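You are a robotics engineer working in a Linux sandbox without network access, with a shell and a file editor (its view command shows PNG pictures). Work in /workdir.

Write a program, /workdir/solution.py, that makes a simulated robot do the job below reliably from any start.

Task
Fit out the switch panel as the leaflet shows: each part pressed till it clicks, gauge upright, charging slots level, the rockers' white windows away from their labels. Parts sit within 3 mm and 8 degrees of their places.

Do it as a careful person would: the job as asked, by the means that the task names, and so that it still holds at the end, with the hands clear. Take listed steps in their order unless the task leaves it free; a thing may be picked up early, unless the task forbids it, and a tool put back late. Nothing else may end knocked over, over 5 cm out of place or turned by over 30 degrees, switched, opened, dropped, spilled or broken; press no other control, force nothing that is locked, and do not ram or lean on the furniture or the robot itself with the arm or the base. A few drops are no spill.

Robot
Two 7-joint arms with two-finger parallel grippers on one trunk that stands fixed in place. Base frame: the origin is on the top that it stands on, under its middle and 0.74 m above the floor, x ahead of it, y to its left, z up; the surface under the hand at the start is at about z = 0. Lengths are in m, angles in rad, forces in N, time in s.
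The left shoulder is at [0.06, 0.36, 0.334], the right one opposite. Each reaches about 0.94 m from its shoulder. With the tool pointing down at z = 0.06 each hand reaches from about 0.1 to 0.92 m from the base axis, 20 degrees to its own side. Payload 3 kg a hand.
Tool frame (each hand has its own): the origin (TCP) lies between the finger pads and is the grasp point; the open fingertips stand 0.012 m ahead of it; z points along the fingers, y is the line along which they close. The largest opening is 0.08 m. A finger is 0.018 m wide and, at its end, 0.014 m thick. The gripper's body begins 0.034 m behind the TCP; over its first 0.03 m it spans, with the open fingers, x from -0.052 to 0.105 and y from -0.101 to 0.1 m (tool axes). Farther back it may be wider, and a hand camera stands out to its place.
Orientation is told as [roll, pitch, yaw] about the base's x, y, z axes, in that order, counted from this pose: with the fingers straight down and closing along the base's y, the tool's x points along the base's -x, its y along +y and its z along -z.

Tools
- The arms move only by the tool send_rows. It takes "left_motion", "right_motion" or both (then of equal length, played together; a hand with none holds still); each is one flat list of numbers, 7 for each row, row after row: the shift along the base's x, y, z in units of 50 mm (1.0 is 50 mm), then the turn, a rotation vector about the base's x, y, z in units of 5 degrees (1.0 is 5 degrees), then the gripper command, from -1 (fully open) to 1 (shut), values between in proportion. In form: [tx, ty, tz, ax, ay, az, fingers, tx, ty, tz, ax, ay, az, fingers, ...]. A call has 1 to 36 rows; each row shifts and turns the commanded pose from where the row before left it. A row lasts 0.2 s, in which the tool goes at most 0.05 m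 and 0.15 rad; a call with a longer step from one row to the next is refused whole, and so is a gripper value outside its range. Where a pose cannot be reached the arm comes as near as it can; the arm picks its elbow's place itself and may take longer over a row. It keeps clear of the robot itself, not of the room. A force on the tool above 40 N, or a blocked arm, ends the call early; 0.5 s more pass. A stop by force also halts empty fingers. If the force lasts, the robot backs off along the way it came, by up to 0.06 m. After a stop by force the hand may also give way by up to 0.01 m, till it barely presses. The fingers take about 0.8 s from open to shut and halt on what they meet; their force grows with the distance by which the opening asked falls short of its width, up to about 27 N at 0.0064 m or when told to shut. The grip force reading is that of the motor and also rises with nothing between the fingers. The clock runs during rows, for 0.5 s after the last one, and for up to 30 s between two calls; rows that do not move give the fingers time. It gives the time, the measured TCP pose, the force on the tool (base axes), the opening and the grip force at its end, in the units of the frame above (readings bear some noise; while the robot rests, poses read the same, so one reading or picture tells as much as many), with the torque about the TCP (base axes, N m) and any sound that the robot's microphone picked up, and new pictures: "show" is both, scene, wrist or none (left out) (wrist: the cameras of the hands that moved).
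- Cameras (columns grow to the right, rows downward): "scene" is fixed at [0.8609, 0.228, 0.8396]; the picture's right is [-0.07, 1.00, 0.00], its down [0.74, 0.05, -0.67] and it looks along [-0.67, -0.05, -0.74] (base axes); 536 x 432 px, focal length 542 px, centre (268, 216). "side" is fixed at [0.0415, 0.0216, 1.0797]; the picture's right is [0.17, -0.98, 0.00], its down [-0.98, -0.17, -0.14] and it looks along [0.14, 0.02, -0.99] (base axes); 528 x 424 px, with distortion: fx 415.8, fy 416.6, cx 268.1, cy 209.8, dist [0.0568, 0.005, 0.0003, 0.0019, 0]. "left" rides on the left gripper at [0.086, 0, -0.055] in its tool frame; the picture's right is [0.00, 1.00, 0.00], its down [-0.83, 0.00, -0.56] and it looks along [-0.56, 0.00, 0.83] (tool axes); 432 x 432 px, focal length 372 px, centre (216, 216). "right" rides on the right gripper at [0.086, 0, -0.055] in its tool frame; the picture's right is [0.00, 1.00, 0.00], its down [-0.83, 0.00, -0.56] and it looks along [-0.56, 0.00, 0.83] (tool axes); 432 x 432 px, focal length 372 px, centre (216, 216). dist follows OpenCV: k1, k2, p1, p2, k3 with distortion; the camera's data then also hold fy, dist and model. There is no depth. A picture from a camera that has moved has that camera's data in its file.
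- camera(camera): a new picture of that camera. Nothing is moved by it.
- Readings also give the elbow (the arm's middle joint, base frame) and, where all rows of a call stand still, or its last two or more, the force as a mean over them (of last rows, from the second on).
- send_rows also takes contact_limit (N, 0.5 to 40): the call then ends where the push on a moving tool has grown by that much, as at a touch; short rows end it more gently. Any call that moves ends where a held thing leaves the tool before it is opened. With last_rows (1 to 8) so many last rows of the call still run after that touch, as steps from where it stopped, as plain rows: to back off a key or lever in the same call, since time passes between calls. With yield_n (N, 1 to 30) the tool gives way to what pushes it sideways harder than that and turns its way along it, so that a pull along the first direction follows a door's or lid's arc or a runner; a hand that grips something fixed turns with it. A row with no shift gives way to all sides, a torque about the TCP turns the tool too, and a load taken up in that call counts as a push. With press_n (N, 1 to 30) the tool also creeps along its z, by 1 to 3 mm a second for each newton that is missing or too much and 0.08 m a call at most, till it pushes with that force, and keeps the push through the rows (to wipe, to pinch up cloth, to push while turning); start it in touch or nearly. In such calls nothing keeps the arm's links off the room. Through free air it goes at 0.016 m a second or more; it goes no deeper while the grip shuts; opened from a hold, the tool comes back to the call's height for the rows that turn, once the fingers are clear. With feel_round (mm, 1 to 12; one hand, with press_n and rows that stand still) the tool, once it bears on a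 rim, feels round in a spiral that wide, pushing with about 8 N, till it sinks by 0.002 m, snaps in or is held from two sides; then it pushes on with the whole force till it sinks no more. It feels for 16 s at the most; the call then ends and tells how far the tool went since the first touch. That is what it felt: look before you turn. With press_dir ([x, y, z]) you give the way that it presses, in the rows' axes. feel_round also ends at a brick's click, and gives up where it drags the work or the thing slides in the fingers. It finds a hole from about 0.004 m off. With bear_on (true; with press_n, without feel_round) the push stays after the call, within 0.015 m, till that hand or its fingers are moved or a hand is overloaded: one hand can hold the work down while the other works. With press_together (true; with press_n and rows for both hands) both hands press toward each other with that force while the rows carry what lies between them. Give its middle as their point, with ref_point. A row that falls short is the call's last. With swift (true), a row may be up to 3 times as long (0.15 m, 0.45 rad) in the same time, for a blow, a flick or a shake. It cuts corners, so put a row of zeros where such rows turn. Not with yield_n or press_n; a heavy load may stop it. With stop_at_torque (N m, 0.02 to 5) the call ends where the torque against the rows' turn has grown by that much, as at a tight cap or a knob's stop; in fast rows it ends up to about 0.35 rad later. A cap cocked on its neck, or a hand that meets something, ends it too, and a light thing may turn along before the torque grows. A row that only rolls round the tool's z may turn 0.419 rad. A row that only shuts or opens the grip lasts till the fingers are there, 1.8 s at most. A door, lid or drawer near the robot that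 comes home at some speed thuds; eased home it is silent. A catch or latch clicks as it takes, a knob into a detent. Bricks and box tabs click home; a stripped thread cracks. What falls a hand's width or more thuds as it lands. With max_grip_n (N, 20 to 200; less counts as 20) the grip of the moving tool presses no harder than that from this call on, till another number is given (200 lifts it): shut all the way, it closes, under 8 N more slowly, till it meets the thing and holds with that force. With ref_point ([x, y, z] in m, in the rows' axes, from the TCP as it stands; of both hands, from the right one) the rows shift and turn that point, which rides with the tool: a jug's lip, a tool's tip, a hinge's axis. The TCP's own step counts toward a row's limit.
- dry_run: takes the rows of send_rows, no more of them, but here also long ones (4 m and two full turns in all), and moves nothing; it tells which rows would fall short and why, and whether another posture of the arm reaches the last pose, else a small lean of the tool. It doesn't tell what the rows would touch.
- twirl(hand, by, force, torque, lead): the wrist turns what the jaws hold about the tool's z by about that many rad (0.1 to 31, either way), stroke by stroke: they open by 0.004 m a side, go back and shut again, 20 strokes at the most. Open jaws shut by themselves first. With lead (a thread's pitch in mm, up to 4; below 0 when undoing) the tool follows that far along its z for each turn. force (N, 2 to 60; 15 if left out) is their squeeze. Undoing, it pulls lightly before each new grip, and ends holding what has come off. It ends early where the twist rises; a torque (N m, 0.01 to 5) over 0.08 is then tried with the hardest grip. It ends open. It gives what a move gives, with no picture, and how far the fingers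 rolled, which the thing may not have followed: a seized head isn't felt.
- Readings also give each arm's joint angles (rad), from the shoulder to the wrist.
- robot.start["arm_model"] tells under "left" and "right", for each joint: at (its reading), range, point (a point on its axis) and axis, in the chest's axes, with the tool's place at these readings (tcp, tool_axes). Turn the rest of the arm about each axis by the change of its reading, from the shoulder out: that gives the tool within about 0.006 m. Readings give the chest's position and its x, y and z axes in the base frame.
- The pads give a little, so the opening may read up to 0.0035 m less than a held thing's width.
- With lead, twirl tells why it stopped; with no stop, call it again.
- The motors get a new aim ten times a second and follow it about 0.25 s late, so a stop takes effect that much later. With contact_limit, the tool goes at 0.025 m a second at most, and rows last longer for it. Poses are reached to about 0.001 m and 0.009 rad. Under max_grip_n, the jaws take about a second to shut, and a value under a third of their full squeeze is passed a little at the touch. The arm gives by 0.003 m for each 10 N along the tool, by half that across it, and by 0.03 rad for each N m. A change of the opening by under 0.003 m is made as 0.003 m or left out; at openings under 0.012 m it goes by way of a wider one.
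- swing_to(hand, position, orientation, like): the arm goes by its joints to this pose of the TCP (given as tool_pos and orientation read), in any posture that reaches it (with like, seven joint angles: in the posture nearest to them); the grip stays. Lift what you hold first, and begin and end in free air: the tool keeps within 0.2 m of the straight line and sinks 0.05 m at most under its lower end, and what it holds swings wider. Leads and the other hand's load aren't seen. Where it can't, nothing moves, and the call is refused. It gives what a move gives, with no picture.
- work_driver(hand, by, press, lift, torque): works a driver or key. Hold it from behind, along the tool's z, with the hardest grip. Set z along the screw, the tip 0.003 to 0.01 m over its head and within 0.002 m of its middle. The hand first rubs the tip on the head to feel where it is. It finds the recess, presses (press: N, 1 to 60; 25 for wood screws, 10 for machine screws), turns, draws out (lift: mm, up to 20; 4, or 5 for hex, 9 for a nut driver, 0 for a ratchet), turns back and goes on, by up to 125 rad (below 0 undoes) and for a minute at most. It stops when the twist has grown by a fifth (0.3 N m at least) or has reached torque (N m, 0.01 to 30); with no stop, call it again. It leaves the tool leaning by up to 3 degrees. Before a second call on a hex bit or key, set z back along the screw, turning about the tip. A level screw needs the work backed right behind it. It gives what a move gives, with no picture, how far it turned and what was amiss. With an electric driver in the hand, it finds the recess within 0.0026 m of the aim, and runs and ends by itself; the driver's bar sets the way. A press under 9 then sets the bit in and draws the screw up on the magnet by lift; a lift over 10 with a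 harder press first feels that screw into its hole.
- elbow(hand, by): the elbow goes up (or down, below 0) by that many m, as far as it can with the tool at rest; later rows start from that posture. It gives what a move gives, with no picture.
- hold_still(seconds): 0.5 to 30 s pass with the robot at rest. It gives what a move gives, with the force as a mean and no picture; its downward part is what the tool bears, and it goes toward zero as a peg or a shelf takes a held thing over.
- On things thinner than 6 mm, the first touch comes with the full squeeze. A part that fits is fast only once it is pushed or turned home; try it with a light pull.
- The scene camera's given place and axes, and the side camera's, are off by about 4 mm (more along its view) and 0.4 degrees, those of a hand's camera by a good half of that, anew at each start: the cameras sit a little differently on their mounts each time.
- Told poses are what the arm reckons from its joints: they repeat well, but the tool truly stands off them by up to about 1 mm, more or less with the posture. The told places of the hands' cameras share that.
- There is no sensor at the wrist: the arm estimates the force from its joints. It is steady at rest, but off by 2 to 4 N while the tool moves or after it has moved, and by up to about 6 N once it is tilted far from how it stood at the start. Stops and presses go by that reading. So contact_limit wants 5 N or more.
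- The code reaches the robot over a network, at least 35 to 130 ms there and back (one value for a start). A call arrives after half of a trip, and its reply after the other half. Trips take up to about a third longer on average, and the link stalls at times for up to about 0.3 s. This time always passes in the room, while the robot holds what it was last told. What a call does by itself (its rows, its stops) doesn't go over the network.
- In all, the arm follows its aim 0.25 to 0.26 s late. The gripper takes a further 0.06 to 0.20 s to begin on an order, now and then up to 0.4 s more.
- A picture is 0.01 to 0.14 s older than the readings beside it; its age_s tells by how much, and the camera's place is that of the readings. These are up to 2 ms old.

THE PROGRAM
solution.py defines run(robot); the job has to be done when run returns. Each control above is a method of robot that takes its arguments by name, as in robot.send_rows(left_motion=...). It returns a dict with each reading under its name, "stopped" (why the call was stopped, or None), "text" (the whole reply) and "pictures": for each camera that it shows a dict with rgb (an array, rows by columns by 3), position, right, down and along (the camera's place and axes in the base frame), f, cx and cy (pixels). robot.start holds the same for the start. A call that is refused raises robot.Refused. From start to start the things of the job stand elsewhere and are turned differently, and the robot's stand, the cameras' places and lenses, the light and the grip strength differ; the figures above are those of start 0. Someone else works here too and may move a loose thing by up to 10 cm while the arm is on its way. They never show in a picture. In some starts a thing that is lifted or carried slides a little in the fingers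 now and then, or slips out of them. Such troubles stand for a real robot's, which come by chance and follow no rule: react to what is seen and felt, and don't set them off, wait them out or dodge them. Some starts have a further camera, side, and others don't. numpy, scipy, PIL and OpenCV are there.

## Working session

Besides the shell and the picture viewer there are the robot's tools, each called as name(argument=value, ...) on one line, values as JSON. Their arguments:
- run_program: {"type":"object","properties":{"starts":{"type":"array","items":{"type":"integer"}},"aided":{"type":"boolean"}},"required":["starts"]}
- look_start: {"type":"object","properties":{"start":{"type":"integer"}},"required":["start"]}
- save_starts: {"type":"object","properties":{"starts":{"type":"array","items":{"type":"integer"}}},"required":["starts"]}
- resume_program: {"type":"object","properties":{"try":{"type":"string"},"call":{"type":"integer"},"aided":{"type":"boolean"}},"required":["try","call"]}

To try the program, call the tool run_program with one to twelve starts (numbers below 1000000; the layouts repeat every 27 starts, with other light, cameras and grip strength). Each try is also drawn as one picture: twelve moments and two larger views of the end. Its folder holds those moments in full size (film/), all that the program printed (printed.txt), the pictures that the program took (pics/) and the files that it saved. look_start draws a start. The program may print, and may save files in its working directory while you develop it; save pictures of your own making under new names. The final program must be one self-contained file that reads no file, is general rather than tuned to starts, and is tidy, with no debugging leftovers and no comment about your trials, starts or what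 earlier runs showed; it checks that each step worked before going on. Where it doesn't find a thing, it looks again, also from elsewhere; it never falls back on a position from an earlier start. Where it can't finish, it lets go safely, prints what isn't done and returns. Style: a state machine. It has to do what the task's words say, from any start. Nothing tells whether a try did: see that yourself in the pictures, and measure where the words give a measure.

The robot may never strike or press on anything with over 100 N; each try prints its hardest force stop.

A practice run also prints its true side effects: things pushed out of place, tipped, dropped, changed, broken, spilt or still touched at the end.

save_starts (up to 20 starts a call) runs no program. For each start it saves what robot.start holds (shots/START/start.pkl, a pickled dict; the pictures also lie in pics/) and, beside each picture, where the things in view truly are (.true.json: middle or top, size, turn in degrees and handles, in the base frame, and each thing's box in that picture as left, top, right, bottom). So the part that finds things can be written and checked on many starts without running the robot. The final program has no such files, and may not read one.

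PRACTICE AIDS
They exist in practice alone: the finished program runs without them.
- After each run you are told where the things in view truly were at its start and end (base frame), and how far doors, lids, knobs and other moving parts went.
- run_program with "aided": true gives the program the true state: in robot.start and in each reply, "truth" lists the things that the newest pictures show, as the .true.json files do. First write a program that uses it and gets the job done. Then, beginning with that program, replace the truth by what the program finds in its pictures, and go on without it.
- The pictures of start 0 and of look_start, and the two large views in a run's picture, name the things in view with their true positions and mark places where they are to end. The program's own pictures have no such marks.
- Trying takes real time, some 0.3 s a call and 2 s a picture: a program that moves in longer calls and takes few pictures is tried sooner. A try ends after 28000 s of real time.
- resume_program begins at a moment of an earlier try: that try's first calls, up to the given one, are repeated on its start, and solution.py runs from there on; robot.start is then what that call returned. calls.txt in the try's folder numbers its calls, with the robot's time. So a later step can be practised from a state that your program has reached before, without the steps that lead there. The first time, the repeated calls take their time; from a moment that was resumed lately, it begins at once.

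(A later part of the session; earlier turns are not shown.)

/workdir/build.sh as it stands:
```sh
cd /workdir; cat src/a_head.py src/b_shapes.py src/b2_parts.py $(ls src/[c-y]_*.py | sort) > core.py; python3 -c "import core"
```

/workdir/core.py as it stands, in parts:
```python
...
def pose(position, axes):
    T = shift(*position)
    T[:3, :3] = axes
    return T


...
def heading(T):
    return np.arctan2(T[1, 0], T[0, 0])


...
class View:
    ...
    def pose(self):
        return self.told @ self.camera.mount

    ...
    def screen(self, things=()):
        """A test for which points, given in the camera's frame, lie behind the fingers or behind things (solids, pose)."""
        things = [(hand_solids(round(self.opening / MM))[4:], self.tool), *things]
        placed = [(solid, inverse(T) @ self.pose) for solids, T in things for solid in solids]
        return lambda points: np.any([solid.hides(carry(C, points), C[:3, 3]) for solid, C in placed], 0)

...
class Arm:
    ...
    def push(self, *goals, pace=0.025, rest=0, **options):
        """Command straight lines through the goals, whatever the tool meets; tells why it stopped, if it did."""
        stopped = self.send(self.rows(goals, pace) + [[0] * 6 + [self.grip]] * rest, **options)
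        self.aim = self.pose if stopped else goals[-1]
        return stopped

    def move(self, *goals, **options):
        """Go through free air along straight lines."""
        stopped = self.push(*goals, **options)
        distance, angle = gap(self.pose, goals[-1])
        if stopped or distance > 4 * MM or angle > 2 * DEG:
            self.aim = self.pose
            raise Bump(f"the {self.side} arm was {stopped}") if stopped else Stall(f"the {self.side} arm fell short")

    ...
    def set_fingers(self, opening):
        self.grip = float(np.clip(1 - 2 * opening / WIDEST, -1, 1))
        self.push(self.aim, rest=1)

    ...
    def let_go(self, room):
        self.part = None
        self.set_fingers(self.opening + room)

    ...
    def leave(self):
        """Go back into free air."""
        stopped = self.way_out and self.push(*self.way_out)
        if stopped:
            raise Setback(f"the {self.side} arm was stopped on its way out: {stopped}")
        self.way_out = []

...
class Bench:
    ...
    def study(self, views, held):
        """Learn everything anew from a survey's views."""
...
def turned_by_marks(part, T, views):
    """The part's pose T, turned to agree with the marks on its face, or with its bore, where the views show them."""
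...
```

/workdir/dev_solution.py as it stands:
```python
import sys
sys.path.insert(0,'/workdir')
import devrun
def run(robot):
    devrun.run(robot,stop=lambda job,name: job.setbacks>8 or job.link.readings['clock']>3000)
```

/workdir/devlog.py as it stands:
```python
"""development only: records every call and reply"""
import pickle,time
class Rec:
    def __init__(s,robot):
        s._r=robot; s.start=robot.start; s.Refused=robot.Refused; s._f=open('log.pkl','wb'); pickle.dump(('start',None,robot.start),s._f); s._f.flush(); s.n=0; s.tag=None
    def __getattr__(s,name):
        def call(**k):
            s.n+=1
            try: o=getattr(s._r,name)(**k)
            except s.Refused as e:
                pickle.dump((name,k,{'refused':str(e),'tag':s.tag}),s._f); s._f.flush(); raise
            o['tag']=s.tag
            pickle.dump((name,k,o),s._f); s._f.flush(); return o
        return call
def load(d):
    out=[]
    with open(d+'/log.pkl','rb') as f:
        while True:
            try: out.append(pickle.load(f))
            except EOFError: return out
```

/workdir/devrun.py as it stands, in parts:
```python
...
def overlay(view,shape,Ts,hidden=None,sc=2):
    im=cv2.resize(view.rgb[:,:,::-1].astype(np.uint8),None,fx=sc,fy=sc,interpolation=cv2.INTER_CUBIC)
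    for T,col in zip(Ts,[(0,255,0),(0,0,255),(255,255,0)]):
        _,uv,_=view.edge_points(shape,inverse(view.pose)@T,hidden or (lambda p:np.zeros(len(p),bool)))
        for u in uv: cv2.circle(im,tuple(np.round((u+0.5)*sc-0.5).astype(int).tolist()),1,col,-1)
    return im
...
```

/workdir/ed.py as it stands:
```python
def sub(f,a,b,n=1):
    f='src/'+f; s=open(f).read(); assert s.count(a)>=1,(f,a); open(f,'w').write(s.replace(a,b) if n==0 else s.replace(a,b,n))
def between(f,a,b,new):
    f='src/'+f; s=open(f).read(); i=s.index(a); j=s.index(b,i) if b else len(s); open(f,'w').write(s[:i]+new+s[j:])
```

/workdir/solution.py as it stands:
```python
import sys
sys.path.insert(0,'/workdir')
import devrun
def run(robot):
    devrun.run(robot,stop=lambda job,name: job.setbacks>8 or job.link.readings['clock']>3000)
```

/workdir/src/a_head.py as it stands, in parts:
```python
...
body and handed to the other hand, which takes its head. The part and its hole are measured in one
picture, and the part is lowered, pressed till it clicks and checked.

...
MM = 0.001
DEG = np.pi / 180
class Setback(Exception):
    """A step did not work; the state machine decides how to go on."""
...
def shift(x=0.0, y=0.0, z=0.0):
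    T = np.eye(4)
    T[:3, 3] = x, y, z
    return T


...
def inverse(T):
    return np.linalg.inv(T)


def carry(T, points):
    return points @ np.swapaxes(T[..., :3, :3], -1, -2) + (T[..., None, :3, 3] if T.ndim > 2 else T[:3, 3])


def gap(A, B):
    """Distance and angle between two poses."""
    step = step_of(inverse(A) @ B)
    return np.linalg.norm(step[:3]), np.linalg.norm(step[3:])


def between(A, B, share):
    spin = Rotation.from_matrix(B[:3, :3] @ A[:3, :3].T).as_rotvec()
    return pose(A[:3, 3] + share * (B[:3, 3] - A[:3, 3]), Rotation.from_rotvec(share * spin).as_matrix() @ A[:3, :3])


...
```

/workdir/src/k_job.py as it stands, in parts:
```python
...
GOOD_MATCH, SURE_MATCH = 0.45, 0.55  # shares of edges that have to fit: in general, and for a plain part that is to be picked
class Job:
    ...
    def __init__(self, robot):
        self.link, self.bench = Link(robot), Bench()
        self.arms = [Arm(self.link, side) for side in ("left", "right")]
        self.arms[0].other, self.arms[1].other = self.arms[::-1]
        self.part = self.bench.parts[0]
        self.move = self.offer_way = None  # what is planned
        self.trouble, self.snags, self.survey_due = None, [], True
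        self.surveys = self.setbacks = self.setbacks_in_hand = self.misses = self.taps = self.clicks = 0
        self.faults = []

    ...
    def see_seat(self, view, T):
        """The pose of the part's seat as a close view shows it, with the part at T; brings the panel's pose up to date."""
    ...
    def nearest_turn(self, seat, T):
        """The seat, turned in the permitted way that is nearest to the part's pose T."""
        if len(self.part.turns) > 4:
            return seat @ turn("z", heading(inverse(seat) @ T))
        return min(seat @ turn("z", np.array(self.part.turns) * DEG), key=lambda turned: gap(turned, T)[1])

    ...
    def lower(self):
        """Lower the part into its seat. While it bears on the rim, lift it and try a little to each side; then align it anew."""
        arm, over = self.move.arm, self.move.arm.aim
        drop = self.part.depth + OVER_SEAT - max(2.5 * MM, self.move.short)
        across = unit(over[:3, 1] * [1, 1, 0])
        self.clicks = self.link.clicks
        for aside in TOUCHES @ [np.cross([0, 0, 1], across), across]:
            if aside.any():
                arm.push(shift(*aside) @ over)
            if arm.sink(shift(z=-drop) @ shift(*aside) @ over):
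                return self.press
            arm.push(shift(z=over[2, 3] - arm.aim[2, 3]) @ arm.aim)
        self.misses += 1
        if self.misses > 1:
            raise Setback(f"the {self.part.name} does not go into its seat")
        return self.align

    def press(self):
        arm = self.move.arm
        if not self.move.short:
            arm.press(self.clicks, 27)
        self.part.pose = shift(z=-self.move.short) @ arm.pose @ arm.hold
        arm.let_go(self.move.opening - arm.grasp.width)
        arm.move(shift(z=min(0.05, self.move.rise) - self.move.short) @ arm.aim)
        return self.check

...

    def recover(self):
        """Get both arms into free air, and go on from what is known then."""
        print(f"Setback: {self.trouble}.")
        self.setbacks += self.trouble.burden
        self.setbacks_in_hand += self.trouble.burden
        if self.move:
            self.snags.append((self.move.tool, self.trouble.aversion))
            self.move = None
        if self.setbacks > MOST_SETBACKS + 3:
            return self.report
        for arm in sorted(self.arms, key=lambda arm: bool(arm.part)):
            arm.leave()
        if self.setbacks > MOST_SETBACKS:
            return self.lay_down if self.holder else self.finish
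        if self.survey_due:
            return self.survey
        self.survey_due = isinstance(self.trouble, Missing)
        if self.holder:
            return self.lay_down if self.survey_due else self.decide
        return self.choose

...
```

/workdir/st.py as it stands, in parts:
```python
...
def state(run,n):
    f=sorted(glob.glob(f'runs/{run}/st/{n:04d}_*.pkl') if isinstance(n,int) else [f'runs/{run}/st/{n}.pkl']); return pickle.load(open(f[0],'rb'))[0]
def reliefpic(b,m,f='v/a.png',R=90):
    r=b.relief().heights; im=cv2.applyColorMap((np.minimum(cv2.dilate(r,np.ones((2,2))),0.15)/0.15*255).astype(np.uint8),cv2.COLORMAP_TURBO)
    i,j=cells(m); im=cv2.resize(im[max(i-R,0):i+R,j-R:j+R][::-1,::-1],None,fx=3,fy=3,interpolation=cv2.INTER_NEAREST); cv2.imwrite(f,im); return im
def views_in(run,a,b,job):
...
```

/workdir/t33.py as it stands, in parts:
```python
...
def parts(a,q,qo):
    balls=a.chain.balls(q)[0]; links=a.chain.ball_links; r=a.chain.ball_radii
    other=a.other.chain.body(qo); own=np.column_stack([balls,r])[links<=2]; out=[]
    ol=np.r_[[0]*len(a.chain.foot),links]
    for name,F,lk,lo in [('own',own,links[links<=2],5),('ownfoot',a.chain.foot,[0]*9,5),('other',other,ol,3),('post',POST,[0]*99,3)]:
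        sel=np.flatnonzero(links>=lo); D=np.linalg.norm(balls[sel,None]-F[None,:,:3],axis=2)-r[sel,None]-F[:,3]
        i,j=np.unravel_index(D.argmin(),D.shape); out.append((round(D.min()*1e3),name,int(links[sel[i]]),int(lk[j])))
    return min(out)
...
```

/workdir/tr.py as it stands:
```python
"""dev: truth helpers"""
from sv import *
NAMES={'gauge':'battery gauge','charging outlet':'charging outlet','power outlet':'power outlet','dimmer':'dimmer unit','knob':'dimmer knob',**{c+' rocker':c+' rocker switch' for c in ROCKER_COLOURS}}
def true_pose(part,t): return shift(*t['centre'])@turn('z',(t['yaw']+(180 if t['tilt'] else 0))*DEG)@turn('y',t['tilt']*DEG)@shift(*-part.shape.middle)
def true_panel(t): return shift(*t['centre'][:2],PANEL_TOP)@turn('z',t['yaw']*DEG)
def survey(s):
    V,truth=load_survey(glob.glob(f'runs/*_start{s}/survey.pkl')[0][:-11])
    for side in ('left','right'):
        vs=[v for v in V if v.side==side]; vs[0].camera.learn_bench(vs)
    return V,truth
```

```bash
cd /workdir; export OPENBLAS_NUM_THREADS=1; cp -r src src_bak_039; python - <<'E'
from ed import *
sub('k_job.py',"""                return self.press
            arm.push(shift(z=over""","""                return self.release
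            arm.push(shift(z=over""")
between('k_job.py',"    def press(self):\n","    def recover(self):",'''    def release(self):
        """Let the part go before it clicks, since its snap would jerk a hand that grips it."""
        arm = self.move.arm
        self.part.pose = shift(z=-self.move.short) @ arm.pose @ arm.hold
        arm.let_go(self.move.opening - arm.grasp.width)
        arm.move(shift(z=min(0.05, self.move.rise) - self.move.short) @ arm.aim)
        return self.check

    def check(self):
        """See how the part sits. Till it has clicked it is pressed, or else picked anew."""
        arm, part, view = self.move.arm, self.part, self.move.arm.view()
        clicked = self.link.clicks > self.clicks
        try:
            seat = self.see_seat(view, part.pose)
        finally:
            part.seated = clicked
        T, match = fit(part.shape, self.nearest_turn(seat, part.pose), [(view, view.screen())], seat, [0.7 * MM, 0.7 * MM, 2 * MM, 0.02, 0.02, 0.02])
        T = turned_by_marks(part, T, [view])
        distance, angle = gap(self.nearest_turn(seat, T), T)
        if clicked:
            print(f"The {part.name} has clicked, {distance / MM:.1f} mm and {angle / DEG:.1f} degrees from its place.")
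            if match > GOOD_MATCH and (distance > 3 * MM or angle > 8 * DEG):
                self.faults.append(f"the {part.name} does not sit true")
            arm.leave()
            return self.choose
        part.pose = self.bench.panel @ part.seat @ inverse(seat) @ T
        if distance > 9 * MM or angle > 6 * DEG:
            raise Setback(f"the {part.name} stands askew in its seat")
        if self.presses > 1:
            raise Setback(f"the {part.name} does not click")
        return self.press

    def press(self):
        """Press on the middle of the part's face with the fingertips; a shaft that stands out of it goes between them."""
        arm, over = self.move.arm, self.move.arm.aim
        self.presses += 1
        x, y, z = self.part.shape.corners.T
        face = z[np.hypot(x, y) > 8 * MM].max()
        arm.set_fingers(13 * MM * (z.max() > face + MM))
        tips = carry(arm.aim, np.array([[-8 * MM, 0, TIP], [0, 0, TIP + MM], [8 * MM, 0, TIP]]))
        touch = shift(*(carry(self.part.pose, np.array([0, 0, face])) - tips[tips[:, 2].argmin()])) @ arm.aim
        arm.move(shift(z=0.016) @ touch)
        arm.push(shift(z=-4 * MM) @ touch, pace=3 * MM, contact_limit=6)
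        arm.press(self.clicks, 45, 2.2 * MM * self.presses)
        arm.move(shift(z=0.016) @ touch, over)
        arm.set_fingers(self.move.opening)
        return self.check

''')
sub('k_job.py','self.taps','self.presses',0)
sub('a_head.py',"""picture, and the part is lowered, pressed till it clicks and checked.""","""picture, and the part is lowered, let go, pressed with the fingertips till it clicks and checked.""")
E
grep -n "taps\|presses" src/*.py; grep -n -B3 -A3 "no room" runs/039_start62/trace.txt | cut -c1-150 | head -60; cat st.py
```

```text
src/k_job.py:24:        self.surveys = self.setbacks = self.setbacks_in_hand = self.misses = self.presses = self.clicks = 0
src/k_job.py:257:        self.misses = self.presses = 0
src/k_job.py:336:        if self.presses > 1:
src/k_job.py:343:        self.presses += 1
src/k_job.py:351:        arm.press(self.clicks, 45, 2.2 * MM * self.presses)
233-848 t=1361/1692 choose [blue rocker]
234-848 t=1361/1692 survey [blue rocker]
235-938 t=1495/1790 choose [blue rocker]
236:   !! there is no room to pick the blue rocker
237-938 t=1495/1791 recover [blue rocker]
238-938 t=1495/1791 choose [blue rocker]
239-938 t=1495/1791 survey [blue rocker]
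240-1021 t=1624/1898 choose [blue rocker]
241:   !! there is no room to pick the blue rocker
242-1021 t=1624/1899 recover [blue rocker]
243-1021 t=1624/1899 choose [blue rocker]
244-1021 t=1624/1899 survey [blue rocker]
--
257-      fit blue r m 0.49 moved [  4.7 -10.   -5. ] [ 23.8  18.2 -74.1] truth-err [-33.8 445.5  54.6] tilt 152/84 yaw 179/-91.0
258-      fit blue r m 0.45 moved [ 0.7 -2.  -6.1] [-8.2  8.8  4.6] truth-err [-33.1 443.5  48.5] tilt 158/84 yaw -177/-91.0
259-1101 t=1753/2032 choose [blue rocker]
260:   !! there is no room to pick the blue rocker
261-1101 t=1753/2033 recover [blue rocker]
262-1101 t=1753/2033 choose [blue rocker]
263-1101 t=1753/2033 survey [blue rocker]
--
276-      fit blue r m 0.49 moved [ 1.5 -3.  -7.2] [ 9.1 -7.4 14.9] truth-err [-34.9 461.1  44. ] tilt 75/84 yaw 68/-91.0
277-      fit blue r m 0.53 moved [ 0.1  0.6 -1.7] [-2.6 -0.5  0.7] truth-err [-34.8 461.7  42.3] tilt 77/84 yaw 64/-91.0
278-1182 t=1890/2163 choose [blue rocker]
279:   !! there is no room to pick the blue rocker
280-1182 t=1890/2164 recover [blue rocker]
281-1182 t=1890/2164 choose [blue rocker]
282-1182 t=1890/2164 survey [blue rocker]
--
295-      fit blue r m 0.51 moved [ 1.1  1.4 -2.6] [ 1.4 -5.3  1.9] truth-err [-34.4 462.4  48.6] tilt 83/84 yaw 54/-91.0
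296-      fit blue r m 0.54 moved [-1.1 -0.8 -8.5] [ 5.7 -2.8 -2.4] truth-err [-35.5 461.6  40.1] tilt 78/84 yaw 57/-91.0
297-1268 t=2036/2304 choose [blue rocker]
298:   !! there is no room to pick the blue rocker
299-1268 t=2036/2305 recover [blue rocker]
300-1268 t=2036/2305 choose [blue rocker]
from tr import *
import sys,time,devlog,glob
np.set_printoptions(linewidth=200,suppress=True,precision=3)
def state(run,n):
    f=sorted(glob.glob(f'runs/{run}/st/{n:04d}_*.pkl') if isinstance(n,int) else [f'runs/{run}/st/{n}.pkl']); return pickle.load(open(f[0],'rb'))[0]
def reliefpic(b,m,f='v/a.png',R=90):
    r=b.relief().heights; im=cv2.applyColorMap((np.minimum(cv2.dilate(r,np.ones((2,2))),0.15)/0.15*255).astype(np.uint8),cv2.COLORMAP_TURBO)
    i,j=cells(m); im=cv2.resize(im[max(i-R,0):i+R,j-R:j+R][::-1,::-1],None,fx=3,fy=3,interpolation=cv2.INTER_NEAREST); cv2.imwrite(f,im); return im
def views_in(run,a,b,job):
    L=devlog.load('runs/'+run); st={}; V=[]; arms={x.side:x for x in job.arms}; truth={}
    for i,(name,k,o) in enumerate(L[:b+1]):
        st.update(o)
        if name=='camera' and i>=a:
            job.link.readings.update(st); arm=arms[k['camera']]
            V.append(View(o['pictures'][arm.side],arm.camera,arm.opening,np.vstack([arm.balls(hand=False),arm.other.balls()]))); V[-1].n=i
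            for t in o.get('truth') or []: truth[t['name']]=t
    return V,truth
```

```bash
cd /workdir; cat src/f_room.py src/h_bench.py
```

```text
# ======================================================================== the room for the arms

CELL = 3 * MM
MAP_CORNER, MAP_SHAPE = np.array([-0.25, -1.05]), (368, 700)
UNSEEN = 0.27  # the height assumed where the bench has not been seen
# Room that the hand keeps: cells sideways and height for its fingers and load, then the same for its body.
TIGHT, EASY, TRANSIT = (1, 0.8 * MM, 2, 2.5 * MM), (2, 0.8 * MM, 5, 8 * MM), (11, 30 * MM, 11, 30 * MM)
BODY_GAP, SWING_GAP = 0.024, 0.048  # room that the robot keeps from itself on straight lines and in swings


def cells(points, size=1):
    index = ((points[..., :2] - MAP_CORNER) / CELL).astype(int).clip(0, np.array(MAP_SHAPE) - 1) // size
    return index[..., 0], index[..., 1]


def cell_points(z=0.0):
    places = (np.moveaxis(np.indices(MAP_SHAPE), 0, -1) + 0.5) * CELL + MAP_CORNER
    return np.dstack([places, np.full(MAP_SHAPE, z)])


def widen(heights, count):
    return cv2.dilate(heights, cv2.getStructuringElement(cv2.MORPH_ELLIPSE if count > 1 else cv2.MORPH_RECT, (2 * count + 1,) * 2))


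class Relief:
    """The heights of all that stands on the bench: unknown things (roof) and the points of known ones."""

    def __init__(self, roof, clouds=()):
        self.heights = np.maximum(roof, 1.7 * MM).astype(np.float32)
        for cloud in clouds:
            np.maximum.at(self.heights, cells(cloud), cloud[:, 2].astype(np.float32))
        self.widened = functools.lru_cache(None)(lambda count: widen(self.heights, count))
        coarse = self.heights.reshape(MAP_SHAPE[0] // 4, 4, -1, 4).max((1, 3))
        across = np.hypot(*np.mgrid[-6:7, -6:7]) * 4 * CELL
        self.under_balls = ndimage.grey_dilation(coarse, footprint=across < 0.072, structure=np.sqrt(np.maximum(0.072 ** 2 - across ** 2, 0)))

    def spare(self, tools, opening, room, load=None):
        """For each tool pose, how much higher than needed the hand and its load are."""
        body, fingers = hand_points(round(opening / MM))
        if load is not None:
            fingers = np.vstack([fingers, load])
        spare = []
        for points, (count, height) in zip((fingers, body), (room[:2], room[2:])):
            points = carry(np.reshape(tools, (-1, 4, 4)), points)
            spare.append((points[..., 2] - self.widened(count)[cells(points)]).min(1) - height)
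        return np.minimum(*spare)

    def spare_of_links(self, chain, balls):
        """For each posture's balls, how much higher than needed the elbow, forearm and wrist are."""
        outer = (chain.ball_links >= 4) & (chain.ball_links <= 7)
        return (balls[:, outer, 2] - self.under_balls[cells(balls[:, outer], 4)] - chain.ball_radii[outer] + 0.06).min(1)


def ball_gap(centres, radii, others, other_radii):
    """For each set of centres (n, balls, 3), the least gap between its balls and the other balls, 0.06 at most."""
    if others.ndim == 2 and len(centres):
        near = ((others > centres.min((0, 1)) - 0.2) & (others < centres.max((0, 1)) + 0.2)).all(1)
        others, other_radii = others[near], other_radii[near]
    centres, others = centres.astype(np.float32), others.astype(np.float32)
    squares = (centres ** 2).sum(2)[..., None] + (others ** 2).sum(-1)[..., None, :] - 2 * centres @ np.swapaxes(others, -1, -2)
    return ((np.sqrt(abs(squares)) - other_radii.astype(np.float32)).min(2, initial=1) - radii).min(1, initial=0.06)


def body_gap(arm, balls, other):
    """For each posture's balls, the least gap to the arm's own shoulder, the post and the balls of the other arm."""
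    links, radii = arm.chain.ball_links, arm.chain.ball_radii
    around = np.vstack([other, POST])
    return np.min([ball_gap(balls[:, links >= 5], radii[links >= 5], balls[:, links <= 2], radii[links <= 2]),
                   ball_gap(balls[:, links >= 5], radii[links >= 5], arm.chain.foot[:, :3], arm.chain.foot[:, 3]),
                   ball_gap(balls[:, links >= 3], radii[links >= 3], around[:, :3], around[:, 3])], 0)


def along(path, spacing):
    """Poses closely spaced along straight lines through the path, and where its own poses are among them."""
    poses, marks = [path[0]], [0]
    for start, end in zip(path, path[1:]):
        distance, angle = gap(start, end)
        count = int(np.ceil(max(distance / spacing, angle / 0.2, 0.5)))
        poses += [between(start, end, share) for share in np.arange(1, count + 1) / count]
        marks.append(len(poses) - 1)
    return np.array(poses), marks


@dataclass
class Way:
    """Straight lines from a gate in free air to a last pose, with the arm's postures at the corners."""
    path: list
    postures: list
    other_q: np.ndarray  # how the other arm has to stand meanwhile
    cost: float


def find_way(arm, path, relief, other_q, hands_meet=False, from_gate=True):
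    """The way along the path in the most comfortable posture that keeps clear all along, or None. A loaded arm likes a near one."""
    chain = arm.chain
    q = chain.postures(path[-1], 0.04)
    q, other = q[::1 + len(q) // 40], arm.other.chain.body(other_q, hand=not hands_meet)
    poses, marks = along(path[::-1], 0.04)
    history, strain = np.zeros((len(q), 0, 7)), np.zeros(len(q))
    for index, T in enumerate(poses):
        if not len(q):
            return None
        least_gap, least_slack = (SWING_GAP, 0.12) if from_gate and index == len(poses) - 1 else (BODY_GAP, 0.04)
        q, arrived = chain.follow(q, T)
        balls, slack = chain.balls(q), chain.slack(q)
        gaps = body_gap(arm, balls, other)
        good = arrived & (slack > least_slack) & (q[:, 3] > 0.6) & (gaps > least_gap) & (relief.spare_of_links(chain, balls) > 0)
        strain = np.maximum(strain, 6 * np.maximum(0.3 - slack, 0) + np.interp(gaps, [BODY_GAP, 0.033, 0.05], [6, 1, 0]) + 3 * np.maximum(1.1 - q[:, 3], 0))
        q, strain, history = q[good], strain[good], np.concatenate([history, q[:, None]], 1)[good]
    if not len(q):
        return None
    carrying = np.linalg.norm((q - arm.q)[:, :6], axis=1) if arm.part else 0
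    cost = strain + 0.25 * np.linalg.norm(q[:, [2, 4]], axis=1) ** 2 + 0.6 * carrying
    return Way(list(path), list(history[cost.argmin(), marks[::-1]]), other_q, cost.min())


def swing_margins(arm, q, relief, ceiling=np.inf):
    """For each posture, the room that it has to spare for a swing: from the robot, the space behind its post, the bench and a ceiling."""
    chain, balls, tools = arm.chain, arm.chain.balls(q), arm.chain.frames(q)[:, 8]
    outer = balls[:, chain.ball_links >= 5]
    return np.array([body_gap(arm, balls, arm.other.balls()) - SWING_GAP, np.maximum(outer[..., 0] - 0.08, outer[..., 1] * arm.outward - 0.25).min(1),
                     relief.spare_of_links(chain, balls) - 0.02, relief.spare(tools, arm.opening, TRANSIT, arm.load), ceiling - tools[:, 2, 3]]).T


def sweep(a, b):
    return np.linspace(a, b, 2 + int(abs(b - a).max() / 0.08))


def find_route(arm, goal, relief):
    """Postures through which the arm can swing to the goal posture, clear of the robot and the bench.

    If the direct swing is blocked, routes grow from both ends towards random postures until two of them meet.
    A part is carried low, under a ceiling that rises only as the search goes on.
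    """
    chain, start = arm.chain, arm.q
    ceiling = chain.frames([start, goal])[:, 8, 2, 3].max() + 0.04 if arm.part else np.inf

    def margins(q):
        return swing_margins(arm, q, relief, ceiling)

    def clear_share(a, b):
        return np.minimum.accumulate((margins(sweep(a, b)[1:]) > needed).all(1)).mean()

    def grow(routes, via):
        route = min(routes, key=lambda route: np.linalg.norm(route[-1] - via) + 0.3 * len(route))
        share = clear_share(route[-1], via)
        if share > 0.2:
            routes.append(route + [route[-1] + (share if share == 1 else 0.7 * share) * (via - route[-1])])
        return share == 1

    def pieces(a, b):
        places = chain.frames(sweep(a, b))[:, 8, :3, 3]
        bulge = np.linalg.norm(places - np.linspace(places[0], places[-1], len(places)), axis=1).max()
        if abs(b - a).max() < 1.3 and bulge < 0.08 and places[:, 2].min() > min(places[0, 2], places[-1, 2]) - 0.03:
            return [b]
        return pieces(a, (a + b) / 2) + pieces((a + b) / 2, b)

    def shortened(route):
        last = next((index for index in range(len(route) - 1, 1, -1) if clear_share(route[0], route[index]) == 1), 1)
        return pieces(route[0], route[last]) + (shortened(route[last:]) if last + 1 < len(route) else [])

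    needed = np.minimum(margins(np.array([start, goal])).min(0) - 3 * MM, 0)
    if clear_share(start, goal) == 1:
        return pieces(start, goal)
    random, outbound, inbound = arm.random, [[start]], [[goal]]
    for out, up in (0, 0.1), (0.04, 0.06), (0.08, 0.02), (0.08, 0.06), (0.08, 0.14):
        lifted = chain.follow(start, shift(*out * unit((arm.pose[:3, 3] - chain.shoulder) * [1, 1, 0])) @ shift(z=up) @ arm.pose)[0][0]
        if chain.slack(lifted) > 0.1:
            grow(outbound, lifted)
    for spread in np.linspace(0.03, 1, 800) ** 0.6:
        via = start + random.uniform(0.5 - 0.6 * spread, 0.5 + 0.6 * spread) * (goal - start)
        via[1:6] += random.uniform(0, min(2 * spread + 0.3, 1.2)) * (arm.parked - via)[1:6]
        via += 0.6 * spread * random.normal(size=7)
        ceiling += 1.5 * MM * spread
        tool = chain.tool(via)
        if tool[2, 3] > ceiling - 0.02:
            via = chain.follow(via, shift(z=ceiling - 0.02 - tool[2, 3]) @ tool)[0][0]
        if chain.slack(via) > 0.15 and margins(via[None]).min() > 0.01 and all([grow(outbound, via), grow(inbound, via)]):
            return shortened(outbound[-1] + inbound[-1][-2::-1])
    raise Refusal(f"no clear route for the {arm.side} arm")


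def viewpoint(arm, eye, target, relief):
    """The most comfortable way to put the arm's camera at the eye, looking at the target, or None."""
    forward = unit(np.subtract(target, eye))
    right = unit(np.cross(forward, [0.01, 0, 1]))
    camera = pose(eye, np.column_stack([right, np.cross(forward, right), forward]))
    tools = camera @ turn("z", np.arange(0, 360, 30) * DEG) @ inverse(CAMERA_MOUNT)
    ways = [find_way(arm, [T], relief, arm.other.q) for T in tools[relief.spare(tools, arm.opening, TRANSIT, arm.load) > 0]]
    ways = [way for way in ways if way and swing_margins(arm, way.postures[0][None], relief).min() > -0.02]
    return min(ways, key=lambda way: way.cost + 0.25 * np.linalg.norm(way.postures[0] - arm.q) + 1.5 * way.path[0][2, 2], default=None)


class Bench:
    """What is known about the bench: the panel, its parts and the heights of everything else."""

    def __init__(self):
        self.panel, self.parts = None, leaflet_parts()
        self.roof = np.full(MAP_SHAPE, UNSEEN, np.float32)
        self.once_free = np.zeros(MAP_SHAPE, bool)  # where nothing but the parts can be
        self.doubts = []  # parts and places at which a closer look did not find them

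    @property
    def seated(self):
        return [part for part in self.parts if part.seated]

    def placed(self, without=None):
        """Shapes and poses of the panel, the seated parts and the resting ones."""
        if self.panel is None:
            return []
        return [(PANEL, self.panel)] + [(part.shape, self.panel @ part.seat if part.seated else part.pose)
                                        for part in self.parts if part is not without and (part.seated or part.pose is not None)]

    def relief(self, without=None):
        return Relief(self.roof, [POST_FOOT.cloud] + [carry(T, shape.cloud) for shape, T in self.placed(without)])

    def near(self, place, without, radius=0.13):
        """Solids and poses of the things that may hide what is at a place."""
        return [(shape.solids[:1] if shape is PANEL else shape.solids, T) for shape, T in self.placed(without)
                if np.linalg.norm(T[:2, 3] - place[:2]) < radius + shape.radius]

    def study(self, views, held):
        """Learn everything anew from a survey's views."""
        self.find_panel(views)
        roof = carve(views, past_tape=False)
        loose = [part for part in self.parts if not part.seated and part not in held]
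        for part in loose:
            part.pose = None
        for part in sorted(loose, key=lambda part: -PAINTS.index(part.paint)):
            self.find_part(part, views, roof)
        roof = carve(views, past_tape=True)
        for shape, T in self.placed():
            corners = carry(T, shape.corners)
            footprint = np.zeros(MAP_SHAPE, np.float32)
            cv2.fillConvexPoly(footprint, cv2.convexHull(np.column_stack(cells(corners)[::-1]).astype(np.int32)), 1)
            top = corners[:, 2].max()
            for cells_round, height in (1, 1), (3, top + 0.03), (7, 0.022), (10 if shape is PANEL else 0, 0.03):
                roof[roof < widen(footprint, cells_round) * height] = 0
        self.once_free |= widen(roof, 2) == 0
        for centre, radius in ROBOT_FEET:
            roof[np.linalg.norm(cell_points()[..., :2] - centre, axis=2) < radius] = 0
        roof[cell_points()[..., 0] < BENCH_BACK] = 0
        self.roof = np.maximum(roof, widen(roof * (roof > 0.17), 4))

    def find_panel(self, views):
        headings = np.arange(0, 360, 3) * DEG if self.panel is None else heading(self.panel) + np.arange(-60, 61, 3) * DEG
        cameras = list({view.camera: None for view in views if self.panel is None})
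        panel, match = calibrate(spot_panel(views, headings), views, self.seated, cameras)
        if match < 0.55:
            raise Missing("the panel was not found")
        if self.panel is None:
            for colour, column in zip(read_labels(panel, views), ROCKER_COLUMNS):
                next(part for part in self.parts if part.paint == colour).seat = shift(column * MM, ROCKER_ROW * MM)
        self.panel = panel

    def find_part(self, part, views, roof):
        """Search the likeliest places on the bench first, then the panel's top, then leaning poses, then less likely places.

        A poorer match will do at a place that has been free before, and after searches in vain.
        """
        x, y, _ = np.moveaxis(abs(carry(inverse(self.panel), cell_points())), 2, 0)
        on_panel, remote = (x < 0.13) & (y < 0.075), np.maximum(np.hypot(x, y) - 0.3, 0)
        if part.last_place is not None:
            remote = np.minimum(remote + 0.2, np.maximum(np.linalg.norm((cell_points() - part.last_place)[..., :2], axis=2) - 0.1, 0))
        handicap = 0.25 * remote - 0.12 * (self.once_free & ~(on_panel & (part.paint == "black")))
        known, seat = [carry(T, shape.corners) for shape, T in self.placed()], self.panel @ part.seat
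        score = patches(part.paint, views, known, 0) + 0.5 * stand_out(np.float32(roof > 0.012), 3, 10)
        low, by_bare_bench = roof < 0.12, widen(np.uint8(roof == 0), 8) > 0
        places = likely_places(score, (widen(roof, 3) > 0) & (low | by_bare_bench) & ~on_panel, 2.4 * handicap + 0.15 * ~low, 0)

        def searches():
            on_bench = candidates(part, places[:12], views, self.panel)
            yield on_bench, False
            on_top = likely_places(patches(part.paint, views, known[1:], PANEL_TOP), on_panel, 0, PANEL_TOP)
            on_top = [(seat, views_of(seat[:3, 3], views, self.panel, 4))] + candidates(part, on_top[:12], views, self.panel)
            yield on_top, False
            if part.last_place is not None:
                yield [(leaning(part, T, shown), shown) for T, shown in on_bench[:3] + on_top[:4] if shown], True
            for first in 12, 24, 36:
                yield candidates(part, places[first:first + 12], views, self.panel), False

        best = 0.42 - 0.04 * min(part.searches_in_vain, 3)
        for options, leans in searches():
            for T, shown in options:
                T, match = settle(part, T, shown, 4)
                if match > 0.35 and part.last_place is not None:
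                    T, match = settle(part, T, views_of(T[:3, 3] - [0, 0, 0.015], views, self.panel, 9), 2)
                middle = carry(T, part.shape.middle)
                match = match * min(1, 0.45 + 0.2 * len(shown)) - 0.1 * self.doubts_about(part, T) - handicap[cells(middle)] - 0.08 * leans
                if match > best and not self.taken(middle, part):
                    best, part.pose, part.leans, part.marks_read = match, T, leans, False
            if best > 0.58 + 0.12 * self.once_free.any():
                break
        part.searches_in_vain += part.pose is None
        if part.pose is not None:
            part.pose = turned_by_marks(part, part.pose, views_of(part.pose[:3, 3] - [0, 0, 0.02], views, self.panel, 8))

    def find_again(self, part, place, views):
        """Find a part that has just been let go at a place; it may have toppled."""
        places = [place, *(place + 0.035 * turn("z", np.arange(0, 360, 60) * DEG)[:, :3, 0])]
        likeliest = sorted((guess for near in places for guess in guesses(part, near, views)), key=lambda guess: -guess[0])[:8]
        T, match = max((settle(part, T, views, 6) for _, T in likeliest), key=lambda option: option[1])
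        part.last_place, part.leans, part.marks_read = place, False, False
        part.pose = turned_by_marks(part, T, views) if match > 0.36 else None

    def doubt(self, part):
        """Give up where the part was thought to be."""
        part.last_place, part.pose = part.pose[:3, 3], None
        self.doubts.append((part, part.last_place))

    def doubts_about(self, part, T):
        return sum(doubted is part and np.linalg.norm(place - T[:3, 3]) < 0.02 for doubted, place in self.doubts)

    def taken(self, place, part):
        return any(np.linalg.norm(carry(T, shape.middle) - place) < 0.018 for shape, T in self.placed(part)[1:])


def turned_by_marks(part, T, views):
    """The part's pose T, turned to agree with the marks on its face, or with its bore, where the views show them."""
    if views and not part.has_stem:
        T = right_end_up(part, T, views)
    angle = read_marks(part, [(view, T) for view in views]) if part.marks else 0
    part.marks_read |= angle is not None
    return T @ turn("z", angle or 0)
```

```bash
cd /workdir; export OPENBLAS_NUM_THREADS=1; sh build.sh; sed -n '218,258p' runs/039_start62/trace.txt | cut -c1-150; cat > t114.py <<'E'
from st import *
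job=state('039_start62','0938_choose'); p=job.part
print(p.name,p.pose[:3,3],np.degrees(np.arccos(p.pose[2,2])),heading(p.pose)/DEG,p.leans,job.snags and [(T[:3,3],a) for T,a in job.snags])
m=carry(p.pose,p.shape.middle)
im=reliefpic(job.bench,m,R=70)
V,truth=views_in('039_start62',849,938,job)
print(truth['blue rocker switch'])
best=sorted(V,key=lambda v:np.linalg.norm(v.pose[:3,3]-m))[:3]
from devrun import overlay
ims=[cv2.resize(overlay(v,p.shape,[p.pose]),(600,600)) for v in best]
cv2.imwrite('v/a.png',np.vstack([np.hstack([cv2.resize(im,(600,600)),ims[0]]),np.hstack(ims[1:])]))
E
python t114.py
```

```text
730 t=1174/1539 choose [blue rocker]
730 t=1174/1539 survey [blue rocker]
813 t=1291/1630 choose [blue rocker]
813 t=1291/1637 approach [blue rocker] left body 12.9
820 t=1325/1654 inspect [blue rocker]
      fit blue r m 0.98 moved [ 1.1 -0.6 -0.9] [0.  0.1 0.3] truth-err [ 0.5 -0.7 -0.6] tilt 85/84 yaw -79/-78.0
821 t=1325/1656 pick [blue rocker] left body 12.9
827 t=1334/1663 decide [blue rocker]
827 t=1334/1663 hold_out [blue rocker] right head 3.2
836 t=1348/1677 hand_over [blue rocker]
      fit blue r m 0.73 moved [ 2.5 -0.1 -3. ] [-0.4 -0.9 -0.1] truth-err [-0.1  3.2  0.6] tilt 46/47 yaw -90/-90.0
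      fit blue r m 0.67 moved [-1.1  0.3  1. ] [0.5 2.9 0.3] truth-err [0.1 1.5 0.1] tilt 49/47 yaw -90/-90.0
      fit blue r m 0.67 moved [-1.1  0.3  1. ] [0.6 2.9 0.3] truth-err [0.1 1.5 0.1] tilt 49/47 yaw -90/-90.0
   !! the blue rocker slipped out of the right hand
847 t=1360/1691 recover [blue rocker]
848 t=1361/1692 choose [blue rocker]
848 t=1361/1692 survey [blue rocker]
938 t=1495/1790 choose [blue rocker]
   !! there is no room to pick the blue rocker
938 t=1495/1791 recover [blue rocker]
938 t=1495/1791 choose [blue rocker]
938 t=1495/1791 survey [blue rocker]
1021 t=1624/1898 choose [blue rocker]
   !! there is no room to pick the blue rocker
1021 t=1624/1899 recover [blue rocker]
1021 t=1624/1899 choose [blue rocker]
1021 t=1624/1899 survey [blue rocker]
      fit blue r m 0.77 moved [-0.3  0.4 -1.2] [-7.6 -0.1 -0.4] truth-err [ 0.2 -0.6 -1. ] tilt 92/84 yaw -88/-91.0
      fit blue r m 0.77 moved [0. 0. 0.] [ 0.  0. -0.] truth-err [ 0.2 -0.6 -1. ] tilt 92/84 yaw -88/-91.0
      fit blue r m 0.75 moved [-1.9 -0.7 -0.3] [-1.1  2.  -6.1] truth-err [-7.080e+01  5.448e+02 -1.000e-01] tilt 86/84 yaw -24/-91.0
      fit blue r m 0.75 moved [-0. -0. -0.] [ 0.  0. -0.] truth-err [-7.080e+01  5.448e+02 -1.000e-01] tilt 86/84 yaw -24/-91.0
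      fit blue r m 0.59 moved [ 0.4 -1.5 -3.3] [-5.4  5.6 -6.6] truth-err [-77.1 544.    5.4] tilt 172/84 yaw 173/-91.0
      fit blue r m 0.58 moved [-0.   0.  -0.4] [-0.9  0.2  0.3] truth-err [-77.1 544.    4.9] tilt 171/84 yaw 173/-91.0
      fit blue r m 0.48 moved [-1.1  3.2 -3.4] [-2.9  4.2  0.8] truth-err [-32.9 445.   29.8] tilt 5/84 yaw -177/-91.0
      fit blue r m 0.47 moved [-0.4  0.  -0.4] [ 0.7  1.1 -0.2] truth-err [-33.3 445.   29.3] tilt 6/84 yaw -177/-91.0
      fit blue r m 0.57 moved [-1.7  0.8 -0.8] [4.2 7.3 5.5] truth-err [-31.2 458.8  59.1] tilt 78/84 yaw -174/-91.0
      fit blue r m 0.59 moved [-0.2 -0.   0.4] [ 0.5 -1.4  0. ] truth-err [-31.4 458.8  59.6] tilt 78/84 yaw -174/-91.0
      fit blue r m 0.51 moved [-1.6 -1.5 -2.1] [-24.6   9.    1.7] truth-err [-40.1 456.5  49.2] tilt 109/84 yaw -115/-91.0
      fit blue r m 0.56 moved [0.4 0.8 2.3] [ 0.2 -3.7  1.2] truth-err [-39.7 457.3  51.4] tilt 109/84 yaw -104/-91.0
      fit blue r m 0.49 moved [  4.7 -10.   -5. ] [ 23.8  18.2 -74.1] truth-err [-33.8 445.5  54.6] tilt 152/84 yaw 179/-91.0
      fit blue r m 0.45 moved [ 0.7 -2.  -6.1] [-8.2  8.8  4.6] truth-err [-33.1 443.5  48.5] tilt 158/84 yaw -177/-91.0Traceback (most recent call last):
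  File "/workdir/t114.py", line 3, in <module>
    print(p.name,p.pose[:3,3],np.degrees(np.arccos(p.pose[2,2])),heading(p.pose)/DEG,p.leans,job.snags and [(T[:3,3],a) for T,a in job.snags])
                 ~~~~~~^^^^^^
TypeError: 'NoneType' object is not subscriptable
```

View /workdir/v/a.png

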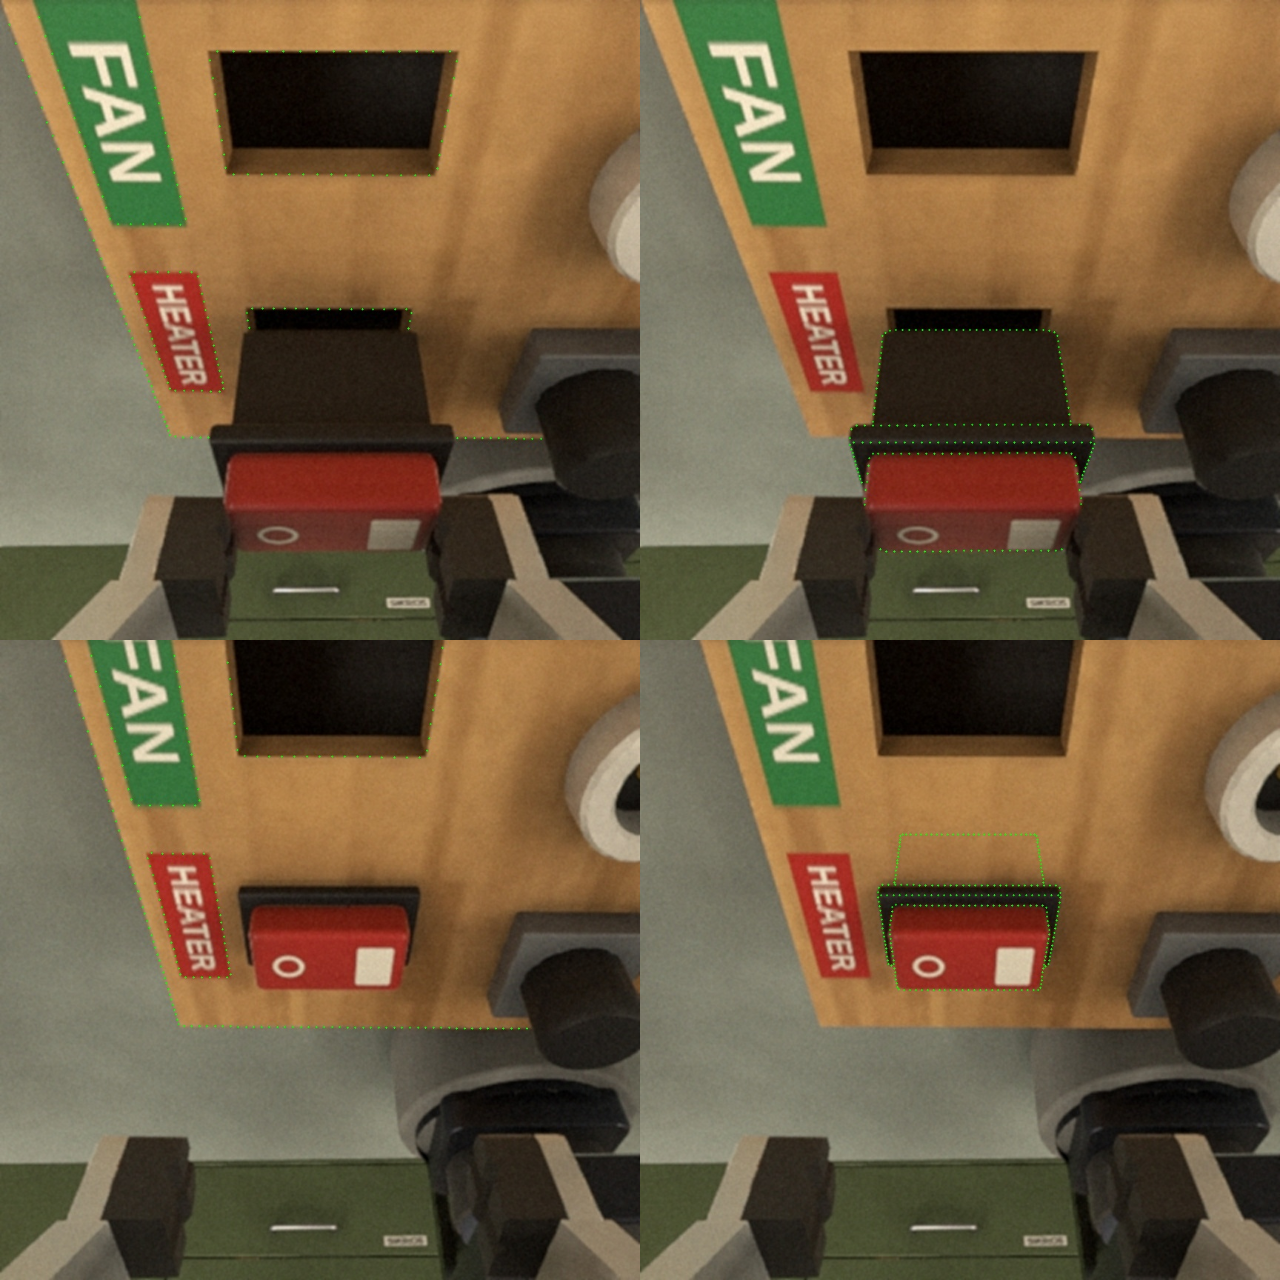

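```bash
cd /workdir; export OPENBLAS_NUM_THREADS=1; cat > t114.py <<'E'
from st import *
job=state('039_start62','0938_choose'); p=job.part
V,truth=views_in('039_start62',849,938,job)
job.bench.doubts=[]; p.last_place=job.bench.parts[7].last_place
job.bench.study(V,[None,None])
print(p.name,p.pose[:3,3],np.degrees(np.arccos(p.pose[2,2])),heading(p.pose)/DEG,p.leans,job.snags and [(T[:3,3],a) for T,a in job.snags])
pickle.dump(job,open('v/job62.pkl','wb'))
m=carry(p.pose,p.shape.middle)
im=reliefpic(job.bench,m,R=70)
print(truth['blue rocker switch'])
best=sorted(V,key=lambda v:np.linalg.norm(v.pose[:3,3]-m))[:3]
from devrun import overlay
ims=[cv2.resize(overlay(v,p.shape,[p.pose]),(600,600)) for v in best]
cv2.imwrite('v/a.png',np.vstack([np.hstack([cv2.resize(im,(600,600)),ims[0]]),np.hstack(ims[1:])]))
E
python t114.py
```

```text
blue rocker [ 0.337 -0.28   0.013] 84.5 -91.14004063813262 False [(array([0.304, 0.156, 0.072]), 2.0), (array([0.305, 0.156, 0.069]), 2.0), (array([ 0.34 , -0.014,  0.187]), 2.0)]
{'name': 'blue rocker switch', 'centre': [0.336, -0.286, 0.012], 'size': [0.026, 0.044, 0.041], 'yaw': -91.0, 'tilt': 84, 'foot_top_z': [-0.003, 0.027]}
```

View /workdir/v/a.png

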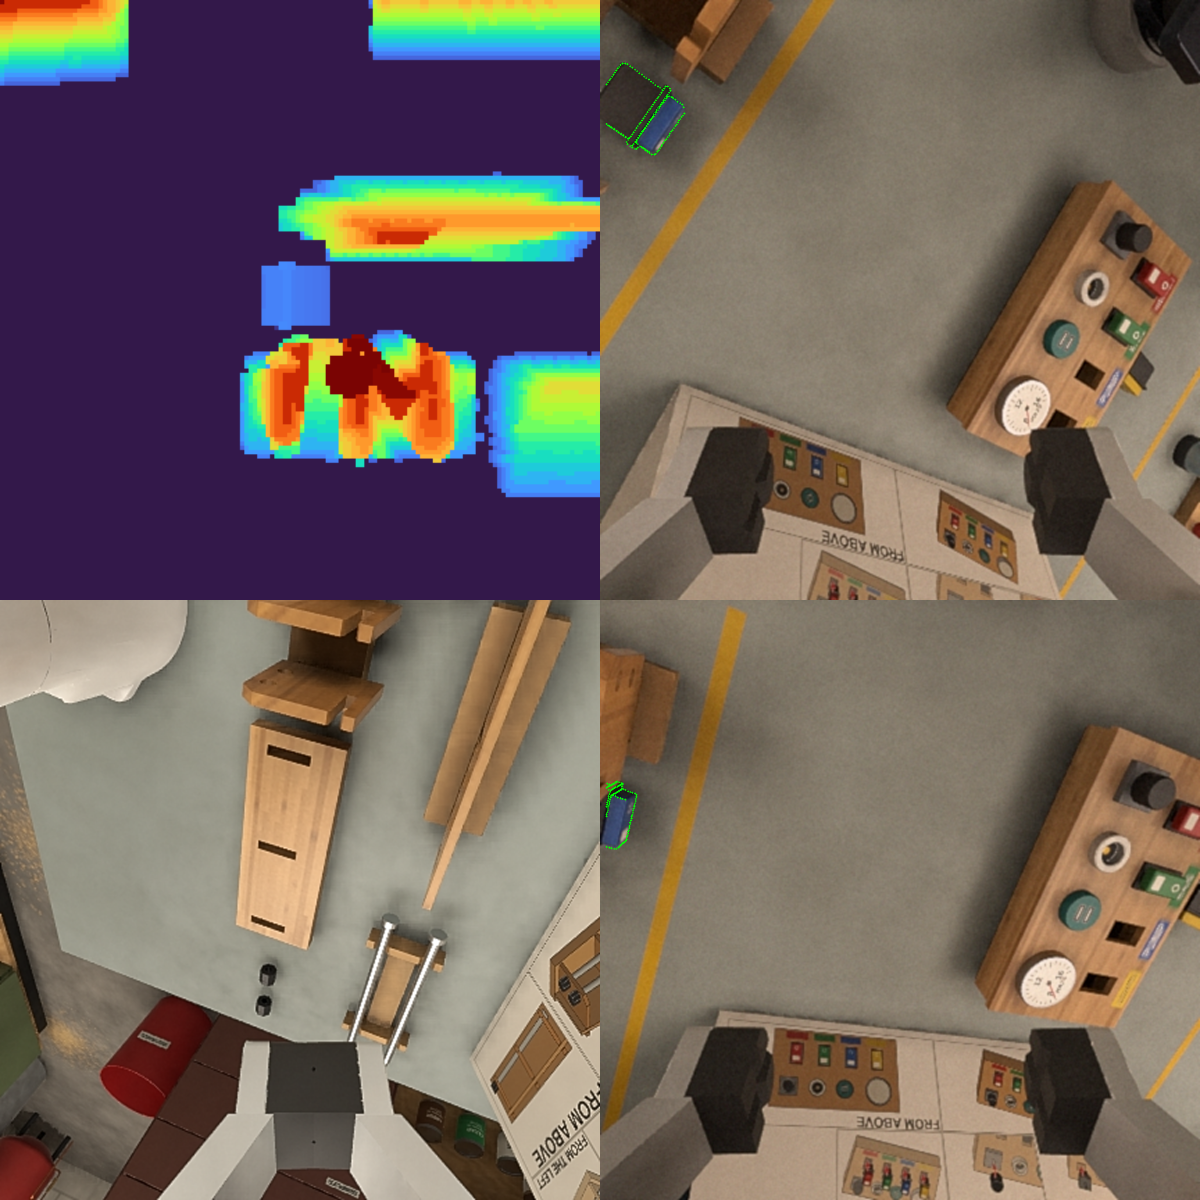

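```bash
cd /workdir; sh build.sh; cp dev_solution.py solution.py; python -c "import core"; python -m pyflakes core.py 2>&1 | head
```

```text
python3.13: No module named pyflakes
```

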